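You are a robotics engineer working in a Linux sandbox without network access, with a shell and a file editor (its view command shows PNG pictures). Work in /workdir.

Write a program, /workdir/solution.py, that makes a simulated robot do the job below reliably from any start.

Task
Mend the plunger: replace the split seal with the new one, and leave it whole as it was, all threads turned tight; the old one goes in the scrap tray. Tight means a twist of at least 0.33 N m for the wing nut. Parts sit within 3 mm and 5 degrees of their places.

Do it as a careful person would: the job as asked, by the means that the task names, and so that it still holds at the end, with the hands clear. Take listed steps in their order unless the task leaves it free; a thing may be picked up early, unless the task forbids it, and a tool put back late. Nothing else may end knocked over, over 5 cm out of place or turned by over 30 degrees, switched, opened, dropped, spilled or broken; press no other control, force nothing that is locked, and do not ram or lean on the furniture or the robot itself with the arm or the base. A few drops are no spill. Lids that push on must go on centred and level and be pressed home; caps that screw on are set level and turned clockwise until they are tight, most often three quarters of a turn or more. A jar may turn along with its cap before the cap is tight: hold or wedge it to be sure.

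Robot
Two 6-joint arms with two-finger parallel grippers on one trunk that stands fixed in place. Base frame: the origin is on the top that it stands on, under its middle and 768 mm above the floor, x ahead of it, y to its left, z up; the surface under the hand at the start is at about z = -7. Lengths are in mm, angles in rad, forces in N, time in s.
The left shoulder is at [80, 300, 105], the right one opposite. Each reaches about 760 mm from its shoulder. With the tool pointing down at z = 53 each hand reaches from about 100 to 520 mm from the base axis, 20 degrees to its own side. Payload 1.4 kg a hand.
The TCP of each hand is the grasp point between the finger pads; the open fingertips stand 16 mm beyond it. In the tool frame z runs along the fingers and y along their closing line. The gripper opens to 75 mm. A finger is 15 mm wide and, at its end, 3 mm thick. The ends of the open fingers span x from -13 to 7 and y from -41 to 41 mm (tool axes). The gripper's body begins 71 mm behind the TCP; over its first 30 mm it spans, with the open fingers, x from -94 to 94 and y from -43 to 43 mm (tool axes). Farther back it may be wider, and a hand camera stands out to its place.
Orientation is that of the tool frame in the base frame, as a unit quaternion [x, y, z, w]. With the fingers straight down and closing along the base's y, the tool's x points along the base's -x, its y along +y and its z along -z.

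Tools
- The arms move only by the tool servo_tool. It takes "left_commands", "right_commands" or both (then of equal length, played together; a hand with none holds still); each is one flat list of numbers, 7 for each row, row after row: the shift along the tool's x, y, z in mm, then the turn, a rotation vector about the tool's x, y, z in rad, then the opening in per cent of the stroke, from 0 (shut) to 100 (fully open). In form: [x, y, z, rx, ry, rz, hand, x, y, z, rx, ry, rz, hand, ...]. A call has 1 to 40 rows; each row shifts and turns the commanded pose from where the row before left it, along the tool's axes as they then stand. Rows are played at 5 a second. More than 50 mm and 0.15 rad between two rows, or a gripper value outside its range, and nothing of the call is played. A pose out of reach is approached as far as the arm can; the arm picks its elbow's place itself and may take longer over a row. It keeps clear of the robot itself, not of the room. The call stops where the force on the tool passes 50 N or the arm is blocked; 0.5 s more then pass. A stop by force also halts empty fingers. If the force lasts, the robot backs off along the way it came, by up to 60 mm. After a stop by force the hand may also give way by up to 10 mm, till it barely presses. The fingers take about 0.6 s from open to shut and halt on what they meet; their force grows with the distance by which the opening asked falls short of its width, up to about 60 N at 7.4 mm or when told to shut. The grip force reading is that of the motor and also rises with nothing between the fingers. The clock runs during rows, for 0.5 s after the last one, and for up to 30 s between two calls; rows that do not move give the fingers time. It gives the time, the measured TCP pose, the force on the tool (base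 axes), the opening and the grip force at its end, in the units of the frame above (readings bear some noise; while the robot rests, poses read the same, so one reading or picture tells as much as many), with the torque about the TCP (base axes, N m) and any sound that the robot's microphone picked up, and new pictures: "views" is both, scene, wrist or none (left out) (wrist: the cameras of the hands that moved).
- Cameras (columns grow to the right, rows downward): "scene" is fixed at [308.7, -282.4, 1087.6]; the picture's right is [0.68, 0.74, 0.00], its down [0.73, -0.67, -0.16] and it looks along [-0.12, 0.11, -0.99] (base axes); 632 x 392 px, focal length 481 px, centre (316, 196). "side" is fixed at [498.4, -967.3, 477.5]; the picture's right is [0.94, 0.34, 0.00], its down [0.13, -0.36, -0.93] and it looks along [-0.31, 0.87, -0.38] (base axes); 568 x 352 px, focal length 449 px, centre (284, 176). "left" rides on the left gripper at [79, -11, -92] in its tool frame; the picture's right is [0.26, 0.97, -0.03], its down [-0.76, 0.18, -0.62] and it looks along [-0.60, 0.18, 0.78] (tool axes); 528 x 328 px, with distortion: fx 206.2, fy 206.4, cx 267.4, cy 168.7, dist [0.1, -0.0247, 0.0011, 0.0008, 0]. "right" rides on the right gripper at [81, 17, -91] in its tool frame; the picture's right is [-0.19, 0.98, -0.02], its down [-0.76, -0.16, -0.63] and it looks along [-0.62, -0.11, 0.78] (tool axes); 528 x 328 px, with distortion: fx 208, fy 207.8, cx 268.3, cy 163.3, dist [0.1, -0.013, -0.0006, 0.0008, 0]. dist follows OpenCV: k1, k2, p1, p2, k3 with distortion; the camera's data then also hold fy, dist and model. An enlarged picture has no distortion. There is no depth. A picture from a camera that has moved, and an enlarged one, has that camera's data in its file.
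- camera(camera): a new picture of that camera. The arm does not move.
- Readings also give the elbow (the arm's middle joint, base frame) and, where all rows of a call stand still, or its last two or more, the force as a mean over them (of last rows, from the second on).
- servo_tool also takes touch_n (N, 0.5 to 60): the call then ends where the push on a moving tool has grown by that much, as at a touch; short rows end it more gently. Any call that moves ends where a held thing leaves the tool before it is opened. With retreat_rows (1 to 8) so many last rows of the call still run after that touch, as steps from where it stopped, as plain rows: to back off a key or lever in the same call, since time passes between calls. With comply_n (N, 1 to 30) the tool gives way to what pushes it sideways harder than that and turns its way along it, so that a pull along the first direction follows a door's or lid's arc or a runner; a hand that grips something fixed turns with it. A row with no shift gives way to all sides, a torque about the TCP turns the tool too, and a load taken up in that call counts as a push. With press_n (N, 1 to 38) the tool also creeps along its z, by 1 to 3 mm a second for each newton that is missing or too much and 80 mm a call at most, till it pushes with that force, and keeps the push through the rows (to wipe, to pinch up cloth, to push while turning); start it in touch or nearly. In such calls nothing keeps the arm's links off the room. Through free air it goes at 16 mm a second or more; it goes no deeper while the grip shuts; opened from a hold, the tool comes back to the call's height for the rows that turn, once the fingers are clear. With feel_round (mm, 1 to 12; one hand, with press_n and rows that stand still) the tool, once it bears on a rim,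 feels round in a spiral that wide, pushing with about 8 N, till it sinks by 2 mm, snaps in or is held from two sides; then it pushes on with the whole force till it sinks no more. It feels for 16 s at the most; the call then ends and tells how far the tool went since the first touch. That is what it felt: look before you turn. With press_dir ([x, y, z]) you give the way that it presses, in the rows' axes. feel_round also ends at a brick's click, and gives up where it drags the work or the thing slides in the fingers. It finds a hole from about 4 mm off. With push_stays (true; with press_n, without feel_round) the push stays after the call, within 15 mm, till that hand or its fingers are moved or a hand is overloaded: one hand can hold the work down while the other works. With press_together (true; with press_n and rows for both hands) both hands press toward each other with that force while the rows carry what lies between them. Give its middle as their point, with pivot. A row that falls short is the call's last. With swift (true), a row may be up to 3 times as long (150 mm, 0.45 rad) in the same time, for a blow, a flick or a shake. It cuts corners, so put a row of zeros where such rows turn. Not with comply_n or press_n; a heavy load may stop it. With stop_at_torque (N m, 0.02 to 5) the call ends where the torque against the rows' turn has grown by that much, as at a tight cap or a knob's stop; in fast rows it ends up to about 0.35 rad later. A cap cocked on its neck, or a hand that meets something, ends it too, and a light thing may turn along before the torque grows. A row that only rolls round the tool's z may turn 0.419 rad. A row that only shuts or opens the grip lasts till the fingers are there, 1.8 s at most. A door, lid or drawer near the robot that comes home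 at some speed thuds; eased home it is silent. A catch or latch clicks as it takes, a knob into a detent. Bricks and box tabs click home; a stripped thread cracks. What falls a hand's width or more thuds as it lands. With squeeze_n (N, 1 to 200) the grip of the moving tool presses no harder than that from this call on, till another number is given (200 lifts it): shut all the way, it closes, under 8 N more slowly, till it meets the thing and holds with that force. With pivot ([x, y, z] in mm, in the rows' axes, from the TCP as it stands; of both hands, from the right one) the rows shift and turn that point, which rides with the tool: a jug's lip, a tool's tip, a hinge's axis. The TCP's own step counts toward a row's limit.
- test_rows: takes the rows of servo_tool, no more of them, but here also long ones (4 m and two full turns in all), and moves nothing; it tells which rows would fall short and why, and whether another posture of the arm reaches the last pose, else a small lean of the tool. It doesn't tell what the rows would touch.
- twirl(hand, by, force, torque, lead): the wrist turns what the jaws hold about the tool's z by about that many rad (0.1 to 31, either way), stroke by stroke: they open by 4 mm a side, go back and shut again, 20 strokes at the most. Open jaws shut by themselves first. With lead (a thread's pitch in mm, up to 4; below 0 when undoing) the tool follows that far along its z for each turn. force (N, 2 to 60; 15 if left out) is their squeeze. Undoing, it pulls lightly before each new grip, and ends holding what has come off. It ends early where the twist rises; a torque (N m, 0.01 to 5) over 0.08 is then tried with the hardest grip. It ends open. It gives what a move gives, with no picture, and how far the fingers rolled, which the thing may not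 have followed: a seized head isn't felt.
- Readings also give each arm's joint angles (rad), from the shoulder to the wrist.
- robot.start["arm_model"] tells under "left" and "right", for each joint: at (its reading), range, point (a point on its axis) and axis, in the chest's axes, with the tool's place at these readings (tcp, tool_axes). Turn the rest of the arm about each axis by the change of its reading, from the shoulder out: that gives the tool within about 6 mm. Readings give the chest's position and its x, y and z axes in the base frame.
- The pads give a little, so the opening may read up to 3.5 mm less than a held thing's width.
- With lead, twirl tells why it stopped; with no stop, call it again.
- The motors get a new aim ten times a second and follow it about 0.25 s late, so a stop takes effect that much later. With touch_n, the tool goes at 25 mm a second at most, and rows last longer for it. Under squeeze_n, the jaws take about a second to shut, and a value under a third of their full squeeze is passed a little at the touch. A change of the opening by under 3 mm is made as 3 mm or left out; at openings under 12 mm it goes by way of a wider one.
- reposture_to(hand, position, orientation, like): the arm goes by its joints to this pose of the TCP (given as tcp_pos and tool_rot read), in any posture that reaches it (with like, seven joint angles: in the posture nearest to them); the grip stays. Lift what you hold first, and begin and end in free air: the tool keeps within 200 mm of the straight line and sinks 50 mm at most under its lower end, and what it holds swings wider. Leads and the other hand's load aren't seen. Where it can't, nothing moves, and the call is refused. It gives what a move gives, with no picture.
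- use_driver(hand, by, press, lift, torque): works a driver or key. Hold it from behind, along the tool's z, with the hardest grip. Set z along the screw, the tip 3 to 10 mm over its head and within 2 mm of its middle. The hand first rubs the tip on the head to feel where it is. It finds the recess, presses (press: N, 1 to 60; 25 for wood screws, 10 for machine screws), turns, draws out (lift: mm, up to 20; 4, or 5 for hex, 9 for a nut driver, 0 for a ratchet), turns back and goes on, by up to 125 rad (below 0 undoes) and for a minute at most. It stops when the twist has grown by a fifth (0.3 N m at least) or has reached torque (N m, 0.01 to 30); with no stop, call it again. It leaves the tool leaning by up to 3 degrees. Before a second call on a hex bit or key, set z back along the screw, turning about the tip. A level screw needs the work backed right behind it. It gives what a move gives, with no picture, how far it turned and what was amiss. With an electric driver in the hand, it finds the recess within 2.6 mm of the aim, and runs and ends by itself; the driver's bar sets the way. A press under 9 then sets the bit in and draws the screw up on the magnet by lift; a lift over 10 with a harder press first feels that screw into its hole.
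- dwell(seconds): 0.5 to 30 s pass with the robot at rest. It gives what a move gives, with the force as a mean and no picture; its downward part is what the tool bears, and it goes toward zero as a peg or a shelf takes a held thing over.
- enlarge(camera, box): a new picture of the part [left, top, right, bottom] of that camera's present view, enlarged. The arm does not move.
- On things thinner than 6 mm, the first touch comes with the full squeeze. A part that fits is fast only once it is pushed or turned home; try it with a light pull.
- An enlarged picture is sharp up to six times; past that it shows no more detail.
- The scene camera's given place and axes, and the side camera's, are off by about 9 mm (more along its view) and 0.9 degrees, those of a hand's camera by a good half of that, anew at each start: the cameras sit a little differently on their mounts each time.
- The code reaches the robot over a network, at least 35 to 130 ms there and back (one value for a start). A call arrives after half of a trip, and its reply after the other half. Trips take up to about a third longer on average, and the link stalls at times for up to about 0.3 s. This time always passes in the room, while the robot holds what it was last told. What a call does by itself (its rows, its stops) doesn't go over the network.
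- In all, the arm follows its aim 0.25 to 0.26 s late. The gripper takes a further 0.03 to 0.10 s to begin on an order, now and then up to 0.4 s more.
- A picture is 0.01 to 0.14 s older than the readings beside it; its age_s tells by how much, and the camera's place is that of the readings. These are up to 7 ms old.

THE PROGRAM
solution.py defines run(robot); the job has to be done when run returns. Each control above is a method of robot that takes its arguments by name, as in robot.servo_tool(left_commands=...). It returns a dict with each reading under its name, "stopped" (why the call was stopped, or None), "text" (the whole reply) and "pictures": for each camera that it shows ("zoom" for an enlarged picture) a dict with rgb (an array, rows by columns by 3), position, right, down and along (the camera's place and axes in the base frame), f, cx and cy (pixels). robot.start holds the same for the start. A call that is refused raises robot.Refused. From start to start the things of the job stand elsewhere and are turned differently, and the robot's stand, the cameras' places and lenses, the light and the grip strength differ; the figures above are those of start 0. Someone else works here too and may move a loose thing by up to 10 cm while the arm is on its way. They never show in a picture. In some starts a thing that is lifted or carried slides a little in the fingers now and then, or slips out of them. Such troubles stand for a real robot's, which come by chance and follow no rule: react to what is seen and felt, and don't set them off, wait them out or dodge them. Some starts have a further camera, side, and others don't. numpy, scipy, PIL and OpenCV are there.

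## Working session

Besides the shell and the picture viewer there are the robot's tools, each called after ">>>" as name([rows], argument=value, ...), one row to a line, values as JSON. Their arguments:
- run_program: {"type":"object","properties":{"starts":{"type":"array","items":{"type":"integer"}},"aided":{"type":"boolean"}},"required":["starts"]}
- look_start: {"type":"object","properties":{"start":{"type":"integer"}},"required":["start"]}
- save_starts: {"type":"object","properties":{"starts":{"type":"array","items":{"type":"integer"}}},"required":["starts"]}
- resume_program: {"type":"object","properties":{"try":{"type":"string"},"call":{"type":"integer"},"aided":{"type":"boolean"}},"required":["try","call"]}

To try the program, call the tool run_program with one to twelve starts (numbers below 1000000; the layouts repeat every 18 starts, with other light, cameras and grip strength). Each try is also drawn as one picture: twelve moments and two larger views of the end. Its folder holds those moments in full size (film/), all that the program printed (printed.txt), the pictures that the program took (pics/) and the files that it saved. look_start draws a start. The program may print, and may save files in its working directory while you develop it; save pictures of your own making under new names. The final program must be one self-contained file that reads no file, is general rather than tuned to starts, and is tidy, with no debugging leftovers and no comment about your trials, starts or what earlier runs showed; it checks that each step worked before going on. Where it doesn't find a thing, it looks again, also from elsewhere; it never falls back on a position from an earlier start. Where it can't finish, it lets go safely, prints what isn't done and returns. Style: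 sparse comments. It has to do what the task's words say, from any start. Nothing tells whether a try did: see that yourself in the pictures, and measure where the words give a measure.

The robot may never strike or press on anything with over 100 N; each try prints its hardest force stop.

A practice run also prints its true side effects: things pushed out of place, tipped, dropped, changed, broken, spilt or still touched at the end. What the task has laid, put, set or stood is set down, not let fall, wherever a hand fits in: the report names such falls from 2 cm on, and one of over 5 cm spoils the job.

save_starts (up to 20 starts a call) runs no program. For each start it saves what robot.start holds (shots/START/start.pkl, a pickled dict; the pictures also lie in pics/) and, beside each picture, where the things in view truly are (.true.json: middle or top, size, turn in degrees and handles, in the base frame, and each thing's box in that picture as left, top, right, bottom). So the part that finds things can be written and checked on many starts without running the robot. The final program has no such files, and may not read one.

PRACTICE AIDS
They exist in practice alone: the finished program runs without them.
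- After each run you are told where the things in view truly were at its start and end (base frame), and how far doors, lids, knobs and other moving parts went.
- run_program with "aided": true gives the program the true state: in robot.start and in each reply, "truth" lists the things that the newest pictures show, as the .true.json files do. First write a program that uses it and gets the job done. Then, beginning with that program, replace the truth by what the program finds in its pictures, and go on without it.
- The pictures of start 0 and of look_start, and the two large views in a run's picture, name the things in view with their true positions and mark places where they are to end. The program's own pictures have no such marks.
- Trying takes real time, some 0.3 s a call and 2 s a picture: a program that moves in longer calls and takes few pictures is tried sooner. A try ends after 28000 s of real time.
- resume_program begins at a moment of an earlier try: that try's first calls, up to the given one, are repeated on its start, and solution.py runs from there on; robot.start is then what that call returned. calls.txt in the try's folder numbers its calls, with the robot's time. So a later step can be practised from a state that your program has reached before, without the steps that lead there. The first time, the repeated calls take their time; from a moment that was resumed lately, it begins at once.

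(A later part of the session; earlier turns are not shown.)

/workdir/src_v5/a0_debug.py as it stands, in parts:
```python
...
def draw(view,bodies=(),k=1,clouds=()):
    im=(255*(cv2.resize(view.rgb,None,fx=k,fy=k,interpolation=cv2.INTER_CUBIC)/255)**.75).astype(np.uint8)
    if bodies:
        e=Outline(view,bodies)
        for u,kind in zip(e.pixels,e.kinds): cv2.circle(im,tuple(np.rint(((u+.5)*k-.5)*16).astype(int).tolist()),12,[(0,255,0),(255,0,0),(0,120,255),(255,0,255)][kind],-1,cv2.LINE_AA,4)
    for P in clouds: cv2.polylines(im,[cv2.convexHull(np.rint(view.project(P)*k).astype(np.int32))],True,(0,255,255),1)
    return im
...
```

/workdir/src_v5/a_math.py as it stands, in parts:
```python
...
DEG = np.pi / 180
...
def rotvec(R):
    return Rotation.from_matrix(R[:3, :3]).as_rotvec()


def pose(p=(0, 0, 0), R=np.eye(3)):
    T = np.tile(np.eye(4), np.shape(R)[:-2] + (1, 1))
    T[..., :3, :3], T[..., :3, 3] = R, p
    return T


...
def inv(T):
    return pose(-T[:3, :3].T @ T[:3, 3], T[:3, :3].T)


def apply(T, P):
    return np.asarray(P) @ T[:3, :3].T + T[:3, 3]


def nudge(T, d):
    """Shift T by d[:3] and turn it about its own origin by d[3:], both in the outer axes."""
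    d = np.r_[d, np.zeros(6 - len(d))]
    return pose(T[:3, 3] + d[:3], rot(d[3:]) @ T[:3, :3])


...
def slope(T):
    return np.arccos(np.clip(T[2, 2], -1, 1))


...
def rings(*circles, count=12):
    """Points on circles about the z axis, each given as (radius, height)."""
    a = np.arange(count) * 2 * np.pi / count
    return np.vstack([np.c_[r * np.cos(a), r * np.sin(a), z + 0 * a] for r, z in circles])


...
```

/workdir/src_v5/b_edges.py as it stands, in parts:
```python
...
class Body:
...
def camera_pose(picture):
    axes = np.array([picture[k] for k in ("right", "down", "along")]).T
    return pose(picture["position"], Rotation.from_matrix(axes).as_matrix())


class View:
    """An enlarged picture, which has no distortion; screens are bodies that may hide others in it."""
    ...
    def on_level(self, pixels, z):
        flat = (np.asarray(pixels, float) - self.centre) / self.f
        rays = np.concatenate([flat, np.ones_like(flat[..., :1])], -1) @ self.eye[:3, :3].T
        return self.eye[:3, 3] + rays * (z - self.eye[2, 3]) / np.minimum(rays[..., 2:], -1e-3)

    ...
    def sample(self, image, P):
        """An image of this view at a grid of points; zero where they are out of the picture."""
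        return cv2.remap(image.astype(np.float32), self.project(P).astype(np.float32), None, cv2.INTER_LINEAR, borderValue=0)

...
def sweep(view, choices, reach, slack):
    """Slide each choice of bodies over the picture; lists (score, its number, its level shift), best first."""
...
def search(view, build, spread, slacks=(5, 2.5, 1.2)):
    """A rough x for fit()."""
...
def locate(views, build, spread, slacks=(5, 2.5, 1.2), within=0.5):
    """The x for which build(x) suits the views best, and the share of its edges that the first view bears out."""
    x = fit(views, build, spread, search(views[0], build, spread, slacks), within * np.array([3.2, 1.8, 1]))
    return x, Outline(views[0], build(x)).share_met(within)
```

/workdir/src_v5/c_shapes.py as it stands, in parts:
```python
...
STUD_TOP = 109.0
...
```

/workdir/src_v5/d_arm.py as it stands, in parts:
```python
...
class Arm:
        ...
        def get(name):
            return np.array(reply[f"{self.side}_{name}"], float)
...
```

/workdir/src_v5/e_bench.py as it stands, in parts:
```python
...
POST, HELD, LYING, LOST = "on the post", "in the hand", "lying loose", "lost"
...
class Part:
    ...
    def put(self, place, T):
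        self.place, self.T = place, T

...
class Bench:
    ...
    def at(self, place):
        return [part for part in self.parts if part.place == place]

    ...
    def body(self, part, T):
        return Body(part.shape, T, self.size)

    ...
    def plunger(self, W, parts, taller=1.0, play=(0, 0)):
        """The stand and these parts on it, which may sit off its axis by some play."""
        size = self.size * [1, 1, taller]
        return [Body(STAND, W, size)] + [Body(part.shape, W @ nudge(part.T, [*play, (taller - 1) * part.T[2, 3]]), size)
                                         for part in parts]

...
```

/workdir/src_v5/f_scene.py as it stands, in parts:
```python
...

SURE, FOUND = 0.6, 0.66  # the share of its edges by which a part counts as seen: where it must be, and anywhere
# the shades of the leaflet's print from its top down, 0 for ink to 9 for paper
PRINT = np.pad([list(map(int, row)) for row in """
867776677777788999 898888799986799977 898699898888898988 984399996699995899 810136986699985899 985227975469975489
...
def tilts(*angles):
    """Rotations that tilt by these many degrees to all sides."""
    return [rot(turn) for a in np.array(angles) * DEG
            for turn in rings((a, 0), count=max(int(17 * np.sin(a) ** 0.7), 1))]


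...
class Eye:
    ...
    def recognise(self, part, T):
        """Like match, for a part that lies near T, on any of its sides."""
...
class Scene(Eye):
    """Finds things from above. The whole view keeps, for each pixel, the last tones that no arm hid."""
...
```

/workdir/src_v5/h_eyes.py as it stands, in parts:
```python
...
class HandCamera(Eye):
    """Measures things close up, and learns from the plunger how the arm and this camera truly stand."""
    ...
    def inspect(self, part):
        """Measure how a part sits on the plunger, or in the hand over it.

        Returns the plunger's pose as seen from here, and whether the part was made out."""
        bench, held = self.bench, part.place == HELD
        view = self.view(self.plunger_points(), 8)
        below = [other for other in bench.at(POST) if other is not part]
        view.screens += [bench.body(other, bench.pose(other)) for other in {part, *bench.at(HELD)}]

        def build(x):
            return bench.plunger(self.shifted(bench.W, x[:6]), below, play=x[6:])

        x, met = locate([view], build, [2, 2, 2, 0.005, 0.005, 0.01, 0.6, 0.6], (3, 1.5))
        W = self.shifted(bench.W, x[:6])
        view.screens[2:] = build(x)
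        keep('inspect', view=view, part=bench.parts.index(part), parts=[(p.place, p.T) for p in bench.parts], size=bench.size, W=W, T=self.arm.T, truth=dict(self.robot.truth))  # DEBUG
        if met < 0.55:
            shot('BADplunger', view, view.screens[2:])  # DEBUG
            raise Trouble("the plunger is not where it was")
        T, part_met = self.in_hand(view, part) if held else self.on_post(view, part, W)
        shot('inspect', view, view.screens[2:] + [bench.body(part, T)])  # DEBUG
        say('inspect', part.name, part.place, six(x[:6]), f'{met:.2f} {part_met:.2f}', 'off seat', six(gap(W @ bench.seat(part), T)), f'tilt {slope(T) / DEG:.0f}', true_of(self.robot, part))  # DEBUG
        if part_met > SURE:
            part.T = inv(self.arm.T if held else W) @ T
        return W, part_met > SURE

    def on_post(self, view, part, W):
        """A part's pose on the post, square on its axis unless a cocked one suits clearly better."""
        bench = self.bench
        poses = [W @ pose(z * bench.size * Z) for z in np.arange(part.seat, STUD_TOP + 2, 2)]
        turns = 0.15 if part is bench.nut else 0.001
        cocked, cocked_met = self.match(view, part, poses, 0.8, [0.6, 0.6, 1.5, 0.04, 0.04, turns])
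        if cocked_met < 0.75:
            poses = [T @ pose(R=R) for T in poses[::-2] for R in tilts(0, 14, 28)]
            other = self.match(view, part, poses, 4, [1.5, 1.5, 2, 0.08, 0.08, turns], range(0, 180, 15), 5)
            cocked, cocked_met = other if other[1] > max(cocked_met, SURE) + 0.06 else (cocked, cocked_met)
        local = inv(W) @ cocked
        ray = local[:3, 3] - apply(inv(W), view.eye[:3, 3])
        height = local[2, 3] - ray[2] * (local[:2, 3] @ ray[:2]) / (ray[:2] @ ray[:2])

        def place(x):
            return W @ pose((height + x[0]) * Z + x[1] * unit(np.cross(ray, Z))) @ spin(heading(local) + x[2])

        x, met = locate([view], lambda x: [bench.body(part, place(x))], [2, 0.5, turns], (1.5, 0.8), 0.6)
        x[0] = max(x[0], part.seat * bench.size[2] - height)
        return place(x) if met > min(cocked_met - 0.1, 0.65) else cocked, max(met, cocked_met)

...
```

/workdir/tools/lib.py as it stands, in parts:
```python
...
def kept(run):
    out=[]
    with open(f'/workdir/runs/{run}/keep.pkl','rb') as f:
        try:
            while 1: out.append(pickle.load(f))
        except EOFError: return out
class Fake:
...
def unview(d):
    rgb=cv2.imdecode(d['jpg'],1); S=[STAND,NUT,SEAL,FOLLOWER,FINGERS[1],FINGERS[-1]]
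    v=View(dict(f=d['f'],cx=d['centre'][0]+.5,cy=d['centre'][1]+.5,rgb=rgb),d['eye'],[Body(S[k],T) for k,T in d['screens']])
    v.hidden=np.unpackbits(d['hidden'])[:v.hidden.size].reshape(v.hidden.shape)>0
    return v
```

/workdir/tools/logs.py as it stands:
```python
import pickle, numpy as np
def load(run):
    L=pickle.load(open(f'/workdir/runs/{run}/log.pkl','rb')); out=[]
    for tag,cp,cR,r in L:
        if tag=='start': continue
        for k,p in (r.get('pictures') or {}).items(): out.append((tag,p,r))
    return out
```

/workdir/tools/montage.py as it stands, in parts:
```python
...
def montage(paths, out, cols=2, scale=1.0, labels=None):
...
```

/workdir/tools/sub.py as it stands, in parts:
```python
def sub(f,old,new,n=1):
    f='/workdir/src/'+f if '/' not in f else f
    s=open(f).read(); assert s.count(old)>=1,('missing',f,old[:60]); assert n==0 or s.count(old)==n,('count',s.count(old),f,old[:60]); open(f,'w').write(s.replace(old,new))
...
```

View /workdir/view/m.png

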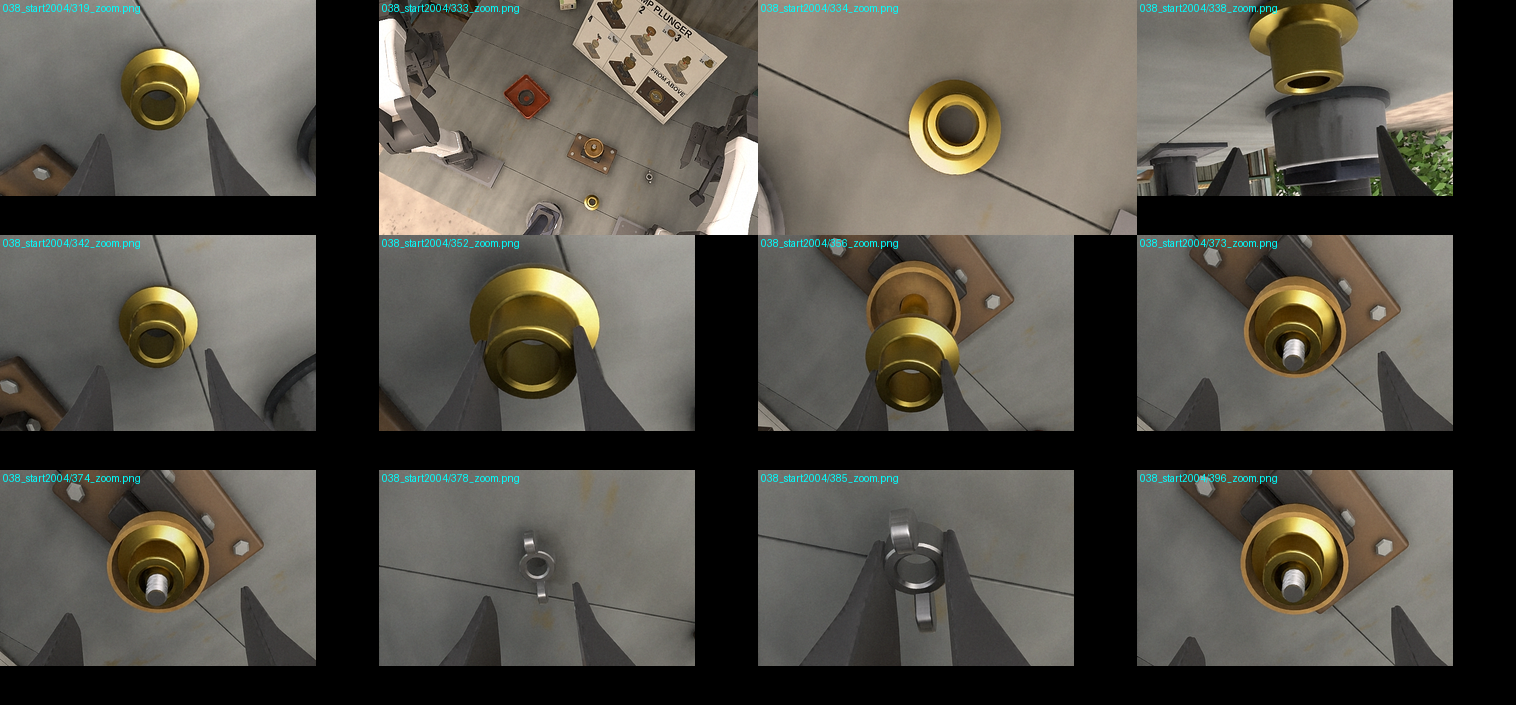

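```bash
cd /workdir; cat tools/t9.py; cat tools/lib.py; nproc; ls runs | sed 's/_start.*//' | uniq -c | tail -14; grep -h "inspect wing nut on the post" runs/03[567]*/log.txt runs/02[89]*/log.txt | sed -E 's/.*\] ([0-9.]+) ([0-9.]+) off seat.*/\2/' | sort | uniq -c | head -24 | tr '\n' ';'
```

```text
# replay kept 'inspect' views of the nut on the post: t9.py run...
exec(open('/workdir/tools/lib.py').read())
shot=keep=say=true_of=lambda *a,**k:None
from multiprocessing import Pool
def one(run):
    run=run.split('/')[-1]; r=[]; K=kept(run); W0=[d['W'] for t,c,d in K if t=='recognise'][0]
    K=[d for tag,call,d in K if tag=='inspect' and d['parts'][d['part']][0]==POST and d['part']==3 and d['parts'][1][0]==POST]
    for d in K[:12:2]:
        e=HandCamera.__new__(HandCamera); e.bench=b=Bench(Fake(0)); b.size,b.W=d['size'],W0; v=unview(d['view']); v.screens=v.screens[:2]; part=b.parts[d['part']]
        for p,s in zip(b.parts,d['parts']): p.put(*s)
        e.view=lambda *a:v; e.arm=b.arm=type('A',(),dict(T=d['T'])); e.robot=type('R',(),dict(truth={}))
        W,ok=e.inspect(part); tr=d['truth'].get(part.name)
        T,met=e.match(v,part,[W@part.T],1,[.6,.6,1.5,.02,.02,.05],[0]); L=inv(W)@T; ray=L[:3,3]-apply(inv(W),v.eye[:3,3])
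        r.append((b.middle(part,part.T)[2]-tr['centre'][2],L[:3,3]@unit(np.cross(ray,Z))))
    r=np.array(r).reshape(-1,2)
    return f"{run} dz={r[:,0].round(1)} aside={r[:,1].round(1)}"
with Pool(2) as p: print(*p.map(one,sys.argv[1:]),sep='\n')
import sys,glob,time,pickle; sys.path[:0]=['/workdir/tools','/workdir/exp']
from logs import load; from montage import montage; from truths import truth,start
for _f in sorted(glob.glob('/workdir/src/*.py')): exec(compile(open(_f).read(),_f,'exec'))
np.set_printoptions(precision=2, suppress=True, linewidth=200)
def kept(run):
    out=[]
    with open(f'/workdir/runs/{run}/keep.pkl','rb') as f:
        try:
            while 1: out.append(pickle.load(f))
        except EOFError: return out
class Fake:
    def __init__(s,n): s.start=start(n)

def unview(d):
    rgb=cv2.imdecode(d['jpg'],1); S=[STAND,NUT,SEAL,FOLLOWER,FINGERS[1],FINGERS[-1]]
    v=View(dict(f=d['f'],cx=d['centre'][0]+.5,cy=d['centre'][1]+.5,rgb=rgb),d['eye'],[Body(S[k],T) for k,T in d['screens']])
    v.hidden=np.unpackbits(d['hidden'])[:v.hidden.size].reshape(v.hidden.shape)>0
    return v
2
      9 019
      1 020
      1 021
     12 023
     12 024
     12 025
      8 026
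      6 027
     12 028
     12 029
     12 035
     12 036
      4 037
     12 038
      1 0.45;      2 0.77;      2 0.79;      4 0.80;      4 0.81;      8 0.82;      9 0.83;     15 0.84;     14 0.85;     23 0.86;     39 0.87;     55 0.88;     78 0.89;     92 0.90;    111 0.91;    127 0.92;    133 0.93;    100 0.94;    159 0.95;    109 0.96;     62 0.97;     60 0.98;     16 0.99;
```

```bash
cd /workdir && cat > tools/t10.py <<'E'
# how well does an ABSENT part match on the post? t10.py run...
exec(open('/workdir/tools/lib.py').read())
shot=keep=say=true_of=lambda *a,**k:None
from multiprocessing import Pool
def one(run):
    run=run.split('/')[-1]; r=[]
    K=[d for tag,call,d in kept(run) if tag=='inspect' and d['parts'][d['part']][0]==POST and d['parts'][3][0]==LYING and not any(p[0]==HELD for p in d['parts'])]
    for d in K[:4]:
        e=HandCamera.__new__(HandCamera); e.bench=b=Bench(Fake(0)); b.size,b.W=d['size'],d['W']
        for k in (3,2):
            for p,s in zip(b.parts,d['parts']): p.put(*s)
            if b.parts[k].place==POST or (k==3 and b.follower.place!=POST): continue
            v=unview(d['view']); v.screens=v.screens[:2]+b.plunger(b.W,b.at(POST))
            T,met=e.on_post(v,b.parts[k],b.W); L=inv(b.W)@T
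            r.append(f"{b.parts[k].name[:4]} {met:.2f} z{L[2,3]/b.size[2]:.0f} t{slope(L)/DEG:.0f}")
    return f"{run} "+' | '.join(r)
with Pool(2) as p: print(*p.map(one,sys.argv[1:]),sep='\n')
E
time python3 tools/t10.py runs/036_* runs/037_* runs/028_*
```

```text
036_start1002 wing 0.42 z97 t0 | foll 0.34 z74 t0 | foll 0.42 z81 t2 | wing 0.57 z97 t0
036_start1016 wing 0.58 z97 t0 | foll 0.45 z81 t3 | foll 0.34 z75 t0 | wing 0.44 z97 t0
036_start1025 wing 0.68 z97 t0 | foll 0.34 z75 t0 | foll 0.31 z74 t0 | wing 0.53 z99 t1
036_start1026 wing 0.54 z98 t0 | foll 0.35 z79 t0 | foll 0.31 z78 t1 | wing 0.44 z97 t0
036_start1032 wing 0.42 z97 t0 | foll 0.31 z79 t0 | foll 0.40 z75 t0 | wing 0.41 z97 t0
036_start1034 wing 0.60 z97 t0 | foll 0.32 z74 t0 | foll 0.40 z81 t3 | wing 0.49 z97 t0
036_start1045 wing 0.46 z97 t0 | foll 0.38 z82 t2 | foll 0.33 z79 t1 | wing 0.46 z97 t0
036_start1046 wing 0.52 z97 t0 | foll 0.33 z72 t0 | foll 0.30 z79 t0 | wing 0.46 z97 t0
036_start1065 wing 0.42 z97 t0 | foll 0.25 z74 t0 | foll 0.31 z75 t0 | wing 0.46 z97 t0
036_start1069 wing 0.45 z97 t0 | foll 0.34 z75 t0 | foll 0.39 z81 t3 | wing 0.43 z97 t0
036_start1070 wing 0.49 z97 t0 | foll 0.41 z76 t0 | foll 0.40 z77 t0 | wing 0.42 z97 t0
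036_start407 wing 0.39 z97 t0 | foll 0.35 z78 t0 | foll 0.42 z75 t0 | wing 0.43 z97 t0
037_start1003 wing 0.49 z97 t0 | foll 0.29 z78 t0 | foll 0.29 z75 t0 | wing 0.44 z97 t0
037_start1004 wing 0.41 z97 t0 | foll 0.43 z74 t0 | foll 0.33 z75 t0 | wing 0.45 z97 t0
037_start1005 wing 0.46 z97 t0 | foll 0.39 z76 t0 | foll 0.32 z78 t0 | wing 0.44 z97 t0
037_start1006 wing 0.45 z97 t0 | foll 0.38 z77 t0 | foll 0.30 z75 t0 | wing 0.43 z97 t0
028_start36 wing 0.39 z97 t0 | foll 0.31 z72 t0 | foll 0.24 z75 t0 | wing 0.40 z98 t1
028_start37 wing 0.52 z97 t0 | foll 0.35 z79 t1 | foll 0.31 z75 t0 | wing 0.42 z97 t0
028_start38 wing 0.51 z97 t0 | foll 0.34 z72 t0 | foll 0.37 z73 t2 | wing 0.52 z97 t0
028_start39 wing 0.42 z97 t0 | foll 0.38 z74 t0 | foll 0.25 z78 t0 | wing 0.44 z97 t0
028_start40 wing 0.44 z97 t0 | foll 0.35 z76 t0 | foll 0.35 z81 t2 | wing 0.42 z97 t0
028_start41 wing 0.43 z97 t0 | foll 0.32 z74 t0 | foll 0.26 z75 t0 | wing 0.42 z97 t0
028_start42 wing 0.46 z97 t0 | foll 0.31 z72 t0 | foll 0.34 z75 t0 | wing 0.42 z97 t0
028_start43 wing 0.46 z97 t0 | foll 0.34 z72 t0 | foll 0.36 z75 t0 | wing 0.51 z97 t0
028_start44 wing 0.53 z99 t1 | foll 0.36 z77 t0 | foll 0.34 z76 t0 | wing 0.62 z97 t0
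028_start45 wing 0.48 z97 t0 | foll 0.35 z79 t0 | foll 0.37 z82 t2 | wing 0.51 z97 t0
028_start46 wing 0.39 z97 t0 | foll 0.32 z73 t4 | foll 0.28 z73 t0 | foll 0.33 z72 t0
028_start48 wing 0.62 z97 t0 | foll 0.37 z75 t0 | foll 0.44 z80 t2 | wing 0.42 z97 t0
real	5m15.707s
user	9m33.553s
sys	0m4.057s
```

```bash
cd /workdir && for p in "follower" "new seal" "split seal"; do echo "$p:"; grep -h "inspect $p on the post" runs/03[4567]*/log.txt runs/02[3-9]*/log.txt 2>/dev/null | sed -E 's/.*\] ([0-9.]+) ([0-9.]+) off seat.*/\2/' | sort | uniq -c | head -14 | awk '{printf "%s x%s; ",$2,$1}'; echo; done; grep -H "inspect wing nut on the post" runs/02[3-7]*/log.txt runs/03[0-7]*/log.txt 2>/dev/null | sed -E 's/runs.(.*).log.txt.*\] ([0-9.]+) ([0-9.]+) off seat/\3 \1/' | sort | head -22 | cut -c1-150
```

```text
follower:
0.19 x1; 0.25 x1; 0.26 x1; 0.28 x1; 0.31 x1; 0.34 x1; 0.35 x1; 0.36 x1; 0.37 x1; 0.39 x1; 0.40 x1; 0.42 x1; 0.78 x2; 0.80 x1; 
new seal:
0.20 x1; 0.21 x1; 0.24 x1; 0.25 x1; 0.26 x1; 0.30 x1; 0.31 x1; 0.33 x1; 0.90 x5; 0.91 x9; 0.92 x6; 0.93 x6; 0.94 x14; 0.95 x15; 
split seal:
0.21 x2; 0.22 x3; 0.25 x1; 0.28 x2; 0.29 x1; 0.31 x1; 0.33 x1; 0.35 x1; 0.36 x1; 0.39 x1; 0.40 x1; 0.59 x1; 0.60 x2; 0.61 x1; 
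0.38 025_start31 [0.0 0.0 0.0 | 0.1 1.0 154.7] tilt 0 TRUE [314.0, 293.0, 13.0] t90
0.40 025_start23 [0.0 0.0 0.0 | 0.0 0.0 13.2] tilt 0 TRUE [353.0, -93.0, 3.0] t0
0.41 025_start24 [0.0 0.0 0.0 | 0.0 0.0 4.4] tilt 0 TRUE [304.0, -168.0, 6.0] t80
0.43 024_start25 [0.0 0.0 0.0 | -0.4 0.1 52.8] tilt 0 TRUE [214.0, -511.0, 1.0] t0
0.46 025_start25 [0.0 0.0 0.0 | -0.0 0.2 132.8] tilt 0 TRUE [212.0, -513.0, 1.0] t0
0.48 025_start22 [0.0 0.0 0.0 | -1.7 0.1 160.8] tilt 1 TRUE [256.0, -332.0, 2.0] t90
0.48 025_start27 [0.0 0.0 0.0 | 0.0 -0.5 74.6] tilt 0 TRUE [319.0, -170.0, 9.0] t0
0.48 025_start32 [0.0 0.0 0.0 | 1.0 -0.8 131.1] tilt 1 TRUE [297.0, -158.0, 4.0] t0
0.50 025_start27 [0.0 0.0 0.0 | -0.0 -0.2 174.9] tilt 0 TRUE [404.0, -171.0, 8.0] t90
0.50 025_start83 [0.0 0.0 0.0 | 0.0 0.0 1.6] tilt 0 TRUE [343.0, 185.0, 5.0] t131
0.77 025_start34 [0.0 -0.0 7.2 | 0.2 -0.1 49.3] tilt 0 TRUE [265.0, -31.0, 112.0] t0
0.78 024_start35 [-0.0 0.0 0.5 | -0.3 0.1 127.8] tilt 0 TRUE [407.0, -257.0, 110.0] t0
0.78 025_start34 [0.0 -0.0 4.1 | 0.1 -0.1 50.9] tilt 0 TRUE [265.0, -31.0, 109.0] t0
0.80 023_start47 [0.0 -0.0 4.5 | 0.1 -0.3 57.2] tilt 0 TRUE [363.0, 106.0, 98.0] t0
0.80 024_start21 [0.0 0.0 0.0 | -0.4 0.3 134.1] tilt 0 TRUE [333.0, -260.0, 123.0] t0
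0.80 024_start33 [0.0 -0.0 9.0 | 0.0 -0.0 26.3] tilt 0 TRUE [347.0, 213.0, 114.0] t0
0.80 025_start33 [0.0 0.0 7.3 | 0.0 0.1 27.5] tilt 0 TRUE [347.0, 213.0, 113.0] t0
0.80 025_start34 [0.0 -0.0 4.7 | 0.2 -0.0 50.9] tilt 0 TRUE [265.0, -31.0, 109.0] t0
0.80 037_start1005 [-0.2 0.0 2.8 | -0.1 -0.1 27.3] tilt 0 TRUE [347.0, 213.0, 108.0] t0
0.81 023_start16 [0.0 0.0 6.3 | 0.3 0.0 50.6] tilt 0 TRUE [265.0, -31.0, 111.0] t0
0.81 023_start9 [0.0 0.0 6.2 | 0.2 0.1 45.2] tilt 0 TRUE [256.0, -82.0, 110.0] t0
0.81 024_start33 [0.0 0.0 3.4 | 0.0 0.0 25.6] tilt 0 TRUE [347.0, 213.0, 109.0] t0
```

```bash
cd /workdir && grep -H "inspect split seal on the post" runs/02[3-9]*/log.txt runs/03[0-7]*/log.txt 2>/dev/null | sed -E 's/runs.(.*).log.txt.*\] ([0-9.]+) ([0-9.]+) off seat/\3 \1/' | sort | awk '$1>0.41' | head -22 | cut -c1-130; grep -H "inspect split seal on the post" runs/02[3-9]*/log.txt runs/03[0-7]*/log.txt | wc -l
cat > tools/t11.py <<'E'
# colour at the nut's hub, present or absent: t11.py run...
exec(open('/workdir/tools/lib.py').read())
from multiprocessing import Pool
def one(run):
    run=run.split('/')[-1]; r=[]
    for tag,call,d in kept(run):
        if tag!='inspect' or d['parts'][d['part']][0]!=POST or d['parts'][2][0]!=POST or any(p[0]==HELD for p in d['parts']): continue
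        there=d['parts'][3][0]==POST; v=unview(d['view'])
        T=d['W']@(d['parts'][3][1] if there else pose(97*d['size']*Z))
        P=apply(T,rings((8.3,11.6),count=24)*d['size'])
        w=v.sample(v.tones[...,1:].sum(2),P[None])[0]
        r.append((there,*np.percentile(w,[25,50,75]),run,call))
    return r
with Pool(2) as p: R=sum(p.map(one,sys.argv[1:]),[])
for there in (1,0):
    A=np.array([r[1:4] for r in R if r[0]==there]); print(there,len(A)); print(np.percentile(A,[0,1,10,50,90,99,100],axis=0).T)
print(sorted([(round(float(r[2]),2),r[4],r[5]) for r in R if r[0]])[-5:]); print(sorted([(round(float(r[2]),2),r[4],r[5]) for r in R if not r[0]])[:5])
E
time python3 tools/t11.py runs/036_* runs/037_* runs/028_* runs/029_*
```

```text
0.59 035_start29 [0.0 0.1 13.6 | 0.0 0.0 -0.1] tilt 0 TRUE [364.0, 107.0, 79.0] t12
0.60 035_start29 [0.0 0.1 13.7 | 0.0 0.0 -0.1] tilt 0 TRUE [364.0, 107.0, 79.0] t12
0.60 035_start29 [0.2 0.5 14.1 | 0.0 0.0 -0.0] tilt 0 TRUE [364.0, 107.0, 79.0] t12
0.61 035_start425 [0.1 0.4 13.5 | 0.0 -0.0 -0.0] tilt 0 TRUE [363.0, 107.0, 79.0] t12
0.75 028_start43 [-1.8 -0.5 23.2 | -0.8 -4.4 0.0] tilt 5 TRUE [199.0, -238.0, 82.0] t14
0.90 028_start36 [-0.1 0.2 2.9 | -0.0 0.0 -0.1] tilt 0 TRUE [305.0, -183.0, 77.0] t6
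0.91 023_start47 [1.2 -0.5 1.5 | 8.2 0.5 -0.0] tilt 8 TRUE [363.0, 105.0, 70.0] t9
0.91 023_start6 [0.0 0.0 2.7 | 0.0 0.0 0.2] tilt 0 TRUE [238.0, -46.0, 72.0] t8
0.91 025_start22 [0.0 0.0 7.6 | -0.0 -0.0 -0.3] tilt 0 TRUE [207.0, -195.0, 76.0] t10
0.92 024_start33 [0.1 -0.0 24.8 | -7.3 -1.5 -0.0] tilt 8 TRUE [347.0, 214.0, 97.0] t10
0.92 025_start33 [-0.2 -0.4 3.5 | 3.0 -2.1 0.0] tilt 4 TRUE [347.0, 212.0, 76.0] t5
0.92 029_start67 [0.2 0.7 2.1 | -0.0 0.0 0.0] tilt 0 TRUE [235.0, 166.0, 73.0] t5
0.92 036_start1025 [-0.0 0.6 2.1 | -0.0 0.0 -0.0] tilt 0 TRUE [406.0, -257.0, 80.0] t6
0.93 023_start1 [-0.0 -0.0 0.1 | 0.0 0.0 -0.0] tilt 0 TRUE [330.0, -204.0, 78.0] t1
0.93 023_start2 [0.0 0.0 0.2 | -0.0 -0.0 -0.0] tilt 0 TRUE [212.0, -70.0, 70.0] t0
0.93 024_start30 [0.6 0.7 2.4 | -6.2 -5.2 0.0] tilt 8 TRUE [102.0, -88.0, 75.0] t9
0.93 036_start1065 [0.0 0.3 -0.0 | 0.0 -0.0 -0.0] tilt 0 TRUE [333.0, -260.0, 86.0] t0
0.93 037_start1003 [0.7 0.4 14.4 | -2.4 -14.5 -0.9] tilt 15 TRUE [234.0, 166.0, 85.0] t14
0.93 037_start1004 [-0.2 0.3 -0.0 | 0.0 0.0 0.0] tilt 0 TRUE [220.0, -66.0, 63.0] t0
0.94 024_start21 [0.0 0.0 0.0 | -0.0 -0.0 -0.0] tilt 0 TRUE [333.0, -260.0, 86.0] t0
0.94 024_start28 [0.0 -0.0 0.9 | -0.0 0.0 -0.0] tilt 0 TRUE [293.0, -154.0, 72.0] t3
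0.94 025_start23 [0.0 -0.0 19.2 | 0.0 -0.0 0.1] tilt 0 TRUE [337.0, -206.0, 94.0] t8
106
1 987
[[-0.27 -0.23 -0.06  0.04  0.15  0.21  0.22]
 [-0.27 -0.21 -0.05  0.06  0.16  0.22  0.23]
 [-0.26 -0.2  -0.04  0.07  0.17  0.23  0.43]]
0 122
[[-0.11 -0.09 -0.01  0.12  0.26  0.48  0.67]
 [-0.04  0.    0.08  0.31  0.62  0.83  0.84]
 [ 0.33  0.33  0.45  0.64  0.83  0.9   0.9 ]]
[(0.22, '028_start46', 428), (0.23, '028_start46', 33), (0.23, '028_start46', 338), (0.23, '028_start46', 384), (0.23, '028_start46', 399)]
[(-0.04, '029_start53', 117), (-0.0, '036_start407', 136), (0.01, '028_start39', 143), (0.01, '036_start1025', 114), (0.04, '028_start39', 255)]
real	0m5.413s
user	0m8.492s
sys	0m0.613s
```

```bash
cd /workdir && cat > tools/t12.py <<'E'
# replay looks at the split seal on the post: t12.py run...
exec(open('/workdir/tools/lib.py').read())
shot=keep=say=true_of=lambda *a,**k:None
from multiprocessing import Pool
def one(run):
    run=run.split('/')[-1]; r=[]
    K=[(call,d) for tag,call,d in kept(run) if tag=='inspect' and d['part']==0 and d['parts'][0][0]==POST and d['truth'].get('split seal',{}).get('tilt',0)>=MIN]
    for call,d in K[:3]:
        e=HandCamera.__new__(HandCamera); e.bench=b=Bench(Fake(0)); b.size,b.W=d['size'],d['W']
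        for p,s in zip(b.parts,d['parts']): p.put(*s)
        v=unview(d['view']); t=time.time()
        T,met=e.on_post(v,b.old,b.W); L=inv(b.W)@T
        r.append((f"{run} #{call} {met:.2f} {L[:3,3]/b.size} t{slope(L)/DEG:.0f} true t{d['truth']['split seal']['tilt']} {time.time()-t:.1f}s",draw(v,[b.body(b.old,T)])))
    return r
MIN=4
with Pool(2) as p: R=sum(p.map(one,sys.argv[1:]),[])
print(*[r[0] for r in R],sep='\n'); montage([r[1] for r in R[:6]],'/workdir/view/m.png',3,0.9)
E
python3 tools/t12.py runs/035_start29 runs/035_start425 runs/028_start43 runs/037_start1003
```

```text
035_start29 #159 0.60 [ 0.07  0.15 83.39] t0 true t12 3.1s
035_start29 #166 0.60 [ 0.28  0.6  83.92] t0 true t12 2.8s
035_start29 #171 0.59 [ 0.05  0.11 83.29] t0 true t12 2.3s
035_start425 #162 0.61 [ 0.15  0.41 83.26] t0 true t12 3.0s
028_start43 #169 0.75 [-0.8   2.05 94.06] t4 true t14 0.9s
037_start1003 #164 0.93 [ 0.8  -0.28 83.55] t15 true t14 2.7s
```

View /workdir/view/m.png

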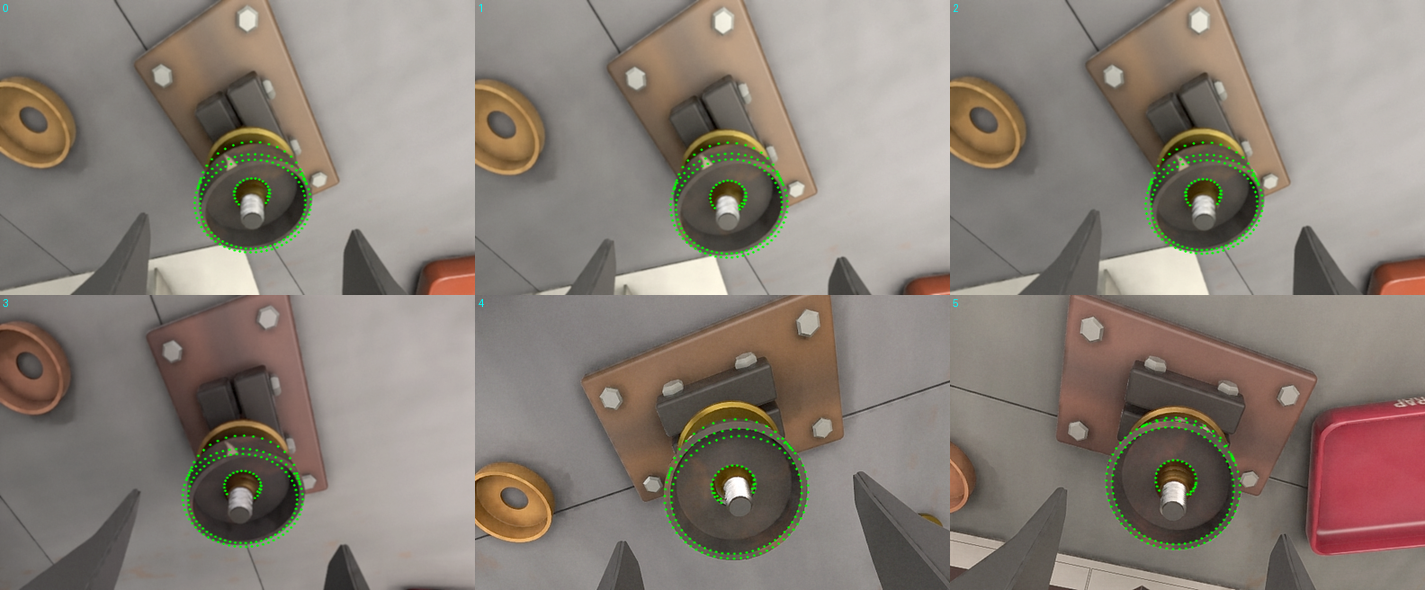

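```bash
cd /workdir && cat > /tmp/d1.py <<'E'
exec(open('/workdir/tools/lib.py').read())
shot=keep=say=true_of=lambda *a,**k:None
ims=[]
for run,c in (('035_start29',159),('028_start43',169)):
    d=[d for tag,call,d in kept(run) if tag=='inspect' and call==c][0]
    e=HandCamera.__new__(HandCamera); e.bench=b=Bench(Fake(0)); b.size,b.W=d['size'],d['W']; W=b.W; part=b.old
    v=unview(d['view']); print(b.size, d['truth']['split seal'], W[:3,3])
    poses = [W @ pose(z * b.size * Z) for z in np.arange(part.seat, STUD_TOP + 2, 2)]
    poses = [T @ pose(R=R) for T in poses[::-2] for R in tilts(0, 14, 28)]
    hits = sweep(v, [[b.body(part, T)] for T in poses], 4, 1.76); best=[]
    for s,k,shift in hits[:14]:
        rough=nudge(poses[k],shift)
        x, met = locate([v], lambda x: [Body(part.shape, nudge(rough, x[:6]), b.size)],[1.5,1.5,2,.08,.08,.001], (1.76, 0.8))
        L0=inv(W)@rough; L=inv(W)@nudge(rough,x)
        print(f"{s:.2f}",L0[:3,3]/b.size,rotvec(L0)/DEG,'->',L[:3,3]/b.size,rotvec(L)/DEG,f"{met:.2f}")
        best.append((met,nudge(rough,x)))
    ims+=[draw(v,[],2),draw(v,[b.body(part,max(best,key=lambda e:e[0])[1])],2)]
montage([i[200:640,330:800] for i in ims],'/workdir/view/m.png',4,0.8)
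E
python3 /tmp/d1.py
```

```text
[0.85 0.85 0.89] {'name': 'split seal', 'centre': [364.0, 107.0, 79.0], 'size': [48.0, 47.0, 15.0], 'yaw': -179.0, 'tilt': 12, 'foot_top_z': [65.0, 94.0]} [356.16 108.31  -5.35]
0.88 [ 5.36 -2.85 74.  ] [ -7.   -12.12  -0.  ] -> [ 4.23 -2.87 75.95] [ -7.28 -16.32  -0.23] 0.51
0.88 [ 3.54 -3.94 78.  ] [-22.65 -16.46   0.  ] -> [ 3.69 -3.35 77.3 ] [-20.62 -14.89   0.02] 0.53
0.88 [ 2.61 -1.4  78.  ] [ -7.   -12.12  -0.  ] -> [ 2.7  -2.41 77.57] [ -7.21 -13.42  -0.06] 0.53
0.86 [ 1.77 -2.95 82.  ] [-22.65 -16.46   0.  ] -> [ 2.67 -2.33 81.4 ] [-20.97 -15.62  -0.08] 0.48
0.86 [ 5.82 -2.11 78.  ] [ -8.65 -26.63   0.  ] -> [ 4.83 -1.61 77.73] [-11.76 -25.48   0.83] 0.46
0.85 [ 0.87 -0.46 82.  ] [ -7.   -12.12  -0.  ] -> [-0.82  0.21 81.92] [-8.82 -9.87  0.33] 0.51
0.85 [ 2.29 -2.19 78.  ] [-7.   12.12  0.  ] -> [ 0.42 -1.1  81.26] [-7.11  9.83 -0.15] 0.96
0.85 [-0.43 -0.76 82.  ] [-7.   12.12  0.  ] -> [ 0.06 -0.94 81.75] [-7.   10.15 -0.12] 0.96
0.85 [ 4.16 -3.18 74.  ] [-7.   12.12  0.  ] -> [ 0.76 -1.26 80.77] [-7.2   9.51 -0.18] 0.96
0.85 [ 4.47 -4.49 74.  ] [-22.65 -16.46   0.  ] -> [ 4.83 -4.48 75.38] [-21.82 -16.26  -0.08] 0.50
0.84 [ 3.11 -0.63 82.  ] [ -8.65 -26.63   0.  ] -> [ 2.64 -1.06 83.66] [-13.25 -26.06   1.14] 0.56
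0.84 [-0.83 -1.5  86.  ] [-22.65 -16.46   0.  ] -> [-0.18 -1.39 84.68] [-17.18 -13.62  -0.24] 0.46
0.83 [ 1.78 -2.92 78.  ] [-14.   0.   0.] -> [ 0.81 -0.45 79.29] [-10.4   -4.63  -0.57] 0.51
0.83 [-2.19  0.18 86.  ] [-7.   12.12  0.  ] -> [-0.28 -0.8  82.23] [-6.92 10.45 -0.09] 0.96
[0.86 0.86 0.89] {'name': 'split seal', 'centre': [199.0, -238.0, 82.0], 'size': [48.0, 47.0, 15.0], 'yaw': -64.0, 'tilt': 14, 'foot_top_z': [67.0, 97.0]} [ 212.66 -235.54   -5.36]
0.93 [-1.13 -1.33 90.  ] [-14.   0.  -0.] -> [-0.92  0.45 93.19] [-14.19   0.85   0.1 ] 0.93
0.93 [-1.14 -4.04 86.  ] [-14.   0.  -0.] -> [-0.96  0.21 92.96] [-14.59   0.96   0.12] 0.93
0.92 [-0.45  1.02 94.  ] [-14.   0.  -0.] -> [-0.89  0.68 93.42] [-13.79   0.78   0.1 ] 0.96
0.90 [-0.45  3.52 98.  ] [-14.   0.  -0.] -> [-0.87  0.83 93.57] [-13.51   0.73   0.09] 0.96
0.90 [-1.63 -5.68 82.  ] [-14.   0.  -0.] -> [-0.99 -0.02 92.73] [-14.92   1.07   0.13] 0.92
0.90 [-1.16 -4.04 90.  ] [-28.   0.   0.] -> [-1.01 -0.51 92.7 ] [-18.6    1.43   0.36] 0.89
0.90 [-0.91 -6.05 86.  ] [-28.   0.   0.] -> [-1.25 -4.58 89.63] [-26.1    1.64   0.41] 0.56
0.89 [-0.91 -0.54 94.  ] [-28.   0.   0.] -> [-0.96  0.22 93.02] [-14.59   0.98   0.25] 0.93
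0.89 [-3.19 -3.19 90.  ] [-22.65  16.46  -0.  ] -> [-1.15 -0.37 92.62] [-17.74   1.84  -2.24] 0.91
0.89 [ 2.04 -0.75 94.  ] [-22.65 -16.46   0.  ] -> [-0.28  0.31 93.6 ] [-17.95  -2.29   2.18] 0.84
0.88 [-3.14 -0.56 94.  ] [-22.65  16.46  -0.  ] -> [-1.08  0.19 92.98] [-14.69   1.28  -1.9 ] 0.94
0.88 [ 1.41 -3.18 90.  ] [-22.65 -16.46   0.  ] -> [ 0.4  -2.56 91.5 ] [-23.97 -12.06   1.08] 0.56
0.88 [ 1.98  1.83 98.  ] [-22.65 -16.46   0.  ] -> [ 1.25  2.57 96.96] [-21.23  -9.53   1.19] 0.66
0.88 [ 1.48 -5.96 86.  ] [-22.65 -16.46   0.  ] -> [-0.69 -4.91 88.55] [-22.85  -7.96   1.75] 0.71
```

View /workdir/view/m.png

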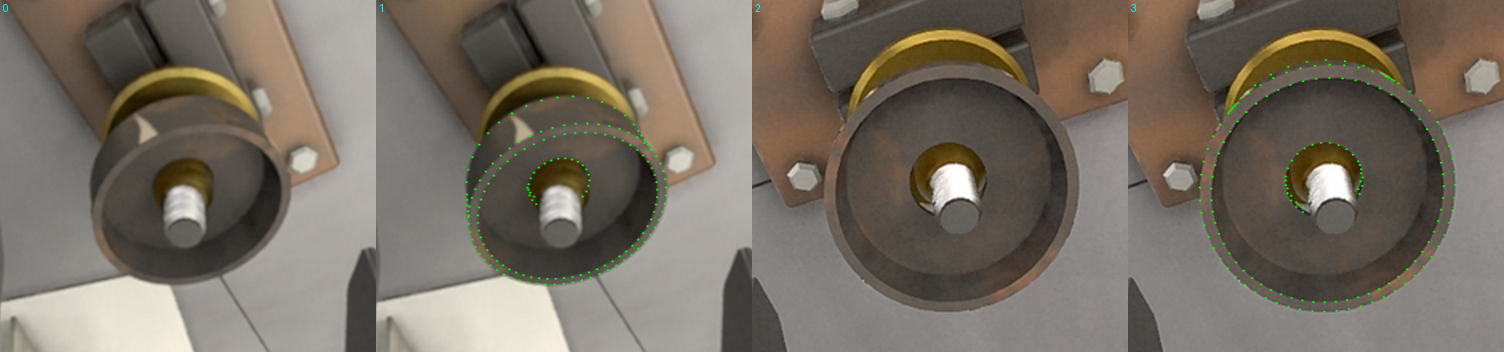

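```bash
cd /workdir && python3 - <<'E'
import sys; sys.path.insert(0,'tools')
from sub import *
sub('h_eyes.py','        if cocked_met < 0.75:','        if cocked_met < 0.8:')
sub('h_eyes.py','poses, 4, [1.5, 1.5, 2, 0.08, 0.08, turns], range(0, 180, 15), 5)','poses, 2.5, [1.5, 1.5, 2, 0.08, 0.08, turns], range(0, 180, 15), 12)')
sub('h_eyes.py','''        if part_met > SURE:
            part.T = inv(self.arm.T if held else W) @ T
        return W, part_met > SURE
''','''        there = part_met > (NUT_SURE if part is bench.nut and not held else SURE)
        if there:
            part.T = inv(self.arm.T if held else W) @ T
        return W, there
''')
sub('f_scene.py','''where it must be, and anywhere
''','''where it must be, and anywhere
NUT_SURE = 0.72  # on the post, where the bare stud and the follower bear out much of a nut's outline
''')
E
python3 tools/t12.py runs/035_start29 runs/035_start425 runs/028_start43 runs/037_start1003 runs/024_start33 runs/025_start22 runs/025_start23 runs/023_start47
cat > /tmp/d2.py <<'E'
exec(open('/workdir/tools/lib.py').read())
import json
shot=keep=true_of=lambda *a,**k:None; say=print
p=json.load(open('/workdir/runs/038_start2004/pics/334_zoom.json')); p['rgb']=cv2.imread('/workdir/runs/038_start2004/pics/334_zoom.png')[...,::-1]
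d=[d for t,c,d in kept('023_start6') if t=='inspect'][0]
ims=[]
for dz in (-12,-6,0,6,12):
    v=View(p,camera_pose(p)); e=Scene.__new__(Scene); e.bench=b=Bench(Fake(0)); b.size,b.W=d['size'],d['W']; e.robot=type('R',(),dict(truth={})); e.bench_view=lambda *a:v
    T,met,_=e.recognise(b.follower,pose(v.on_level(v.size/2+[12,20],b.W[2,3]+dz)))
    ims.append(draw(v,[b.body(b.follower,T)])[100:330,200:450])
montage(ims,'/workdir/view/m.png',5,1)
E
python3 /tmp/d2.py
```

```text
035_start29 #159 0.96 [ 0.42 -1.11 81.26] t12 true t12 3.4s
035_start29 #166 0.96 [ 0.37 -1.13 81.33] t12 true t12 3.0s
035_start29 #171 0.95 [ 0.49 -1.09 81.28] t12 true t12 2.7s
035_start425 #162 0.98 [ 0.74 -1.11 81.06] t12 true t12 3.5s
028_start43 #169 0.94 [-0.92  0.46 93.19] t14 true t14 2.3s
037_start1003 #164 0.93 [ 0.8  -0.28 83.55] t15 true t14 2.4s
024_start33 #189 0.92 [ 0.05  0.04 91.68] t0 true t10 0.7s
025_start22 #190 0.90 [ 0.23  0.08 75.62] t0 true t10 0.6s
025_start23 #289 0.94 [-0.01  0.01 85.95] t0 true t8 0.5s
023_start47 #163 0.91 [ 1.44 -0.61 69.75] t8 true t9 0.3s
recognise Scene follower [122.89 -95.76  -4.28] tilt 171 0.88 1.00 None
recognise Scene follower [122.35 -95.56   1.59] tilt 171 0.88 1.00 None
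recognise Scene follower [121.8  -95.37   7.46] tilt 171 0.88 1.00 None
recognise Scene follower [121.56 -95.42  11.69] tilt 0 0.88 0.95 None
recognise Scene follower [120.7  -94.98  19.23] tilt 171 0.88 1.00 None
```

```bash
cd /workdir && grep -H "^recognise" runs/02[4-9]*/log.txt runs/03[0-7]*/log.txt | python3 -c "
import sys,re,collections
n=collections.Counter()
for l in sys.stdin:
    m=re.search(r'runs/(.*)/log.txt:recognise (\w+) (.*?) \[.*tilt (\d+) ([\d.]+) ([\d.]+) TRUE .* t(\d+)',l)
    if not m: continue
    run,eye,part,tilt,first,met,true=m.groups(); n[eye,part]+=1
    if float(first)>0.74 and (int(tilt)>28 or int(true)>28) : print(run,eye,part,'tilt',tilt,'true',true,first,met)
print(n)" | grep -v "HandCamera wing" | cut -c1-330 | tail -42
```

```text
024_start31 HandCamera follower tilt 111 true 110 0.78 0.87
024_start31 HandCamera follower tilt 111 true 110 0.82 0.89
024_start31 HandCamera follower tilt 110 true 110 0.80 0.80
024_start31 HandCamera follower tilt 111 true 110 0.81 0.86
024_start31 HandCamera follower tilt 111 true 110 0.81 0.90
024_start31 HandCamera follower tilt 111 true 110 0.79 0.88
024_start31 HandCamera follower tilt 111 true 110 0.79 0.89
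025_start23 HandCamera follower tilt 111 true 109 0.88 0.88
025_start27 HandCamera split seal tilt 87 true 87 0.90 0.90
025_start33 HandCamera split seal tilt 49 true 47 0.85 0.85
026_start0 HandCamera new seal tilt 177 true 126 0.83 0.83
026_start0 HandCamera new seal tilt 177 true 128 0.81 0.81
026_start0 HandCamera new seal tilt 178 true 180 0.80 0.80
026_start0 HandCamera new seal tilt 177 true 180 0.78 0.78
026_start0 HandCamera new seal tilt 177 true 180 0.75 0.75
026_start0 HandCamera new seal tilt 177 true 180 0.75 0.75
026_start0 HandCamera new seal tilt 178 true 126 0.80 0.80
026_start0 HandCamera new seal tilt 177 true 180 0.81 0.81
026_start0 HandCamera new seal tilt 177 true 180 0.82 0.82
026_start0 HandCamera new seal tilt 178 true 180 0.80 0.80
026_start0 HandCamera new seal tilt 178 true 180 0.81 0.81
026_start0 HandCamera new seal tilt 177 true 180 0.81 0.81
026_start0 HandCamera new seal tilt 178 true 180 0.81 0.81
026_start0 HandCamera new seal tilt 178 true 180 0.86 0.86
026_start0 HandCamera new seal tilt 178 true 180 0.81 0.81
026_start0 HandCamera follower tilt 111 true 111 0.82 0.86
026_start0 HandCamera follower tilt 112 true 111 0.75 0.75
026_start13 HandCamera follower tilt 111 true 110 0.82 0.88
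026_start14 HandCamera follower tilt 109 true 110 0.86 0.94
026_start14 HandCamera follower tilt 112 true 110 0.84 0.84
026_start15 HandCamera follower tilt 108 true 108 0.91 0.91
026_start3 HandCamera follower tilt 108 true 107 0.75 0.75
026_start6 HandCamera follower tilt 111 true 111 0.81 0.81
026_start6 HandCamera follower tilt 111 true 111 0.86 0.86
026_start6 HandCamera follower tilt 111 true 111 0.85 0.85
026_start6 HandCamera follower tilt 111 true 111 0.81 0.81
026_start6 HandCamera follower tilt 111 true 111 0.84 0.84
026_start6 HandCamera follower tilt 111 true 111 0.82 0.82
028_start46 Scene follower tilt 163 true 0 0.78 1.00
028_start48 Scene follower tilt 167 true 0 0.81 0.95
029_start51 Scene follower tilt 162 true 0 0.85 1.07
Counter({('HandCamera', 'wing nut'): 723, ('HandCamera', 'new seal'): 569, ('HandCamera', 'follower'): 435, ('HandCamera', 'split seal'): 428, ('Scene', 'wing nut'): 322, ('Scene', 'new seal'): 179, ('Scene', 'split seal'): 156, ('Scene', 'follower'): 115})
```

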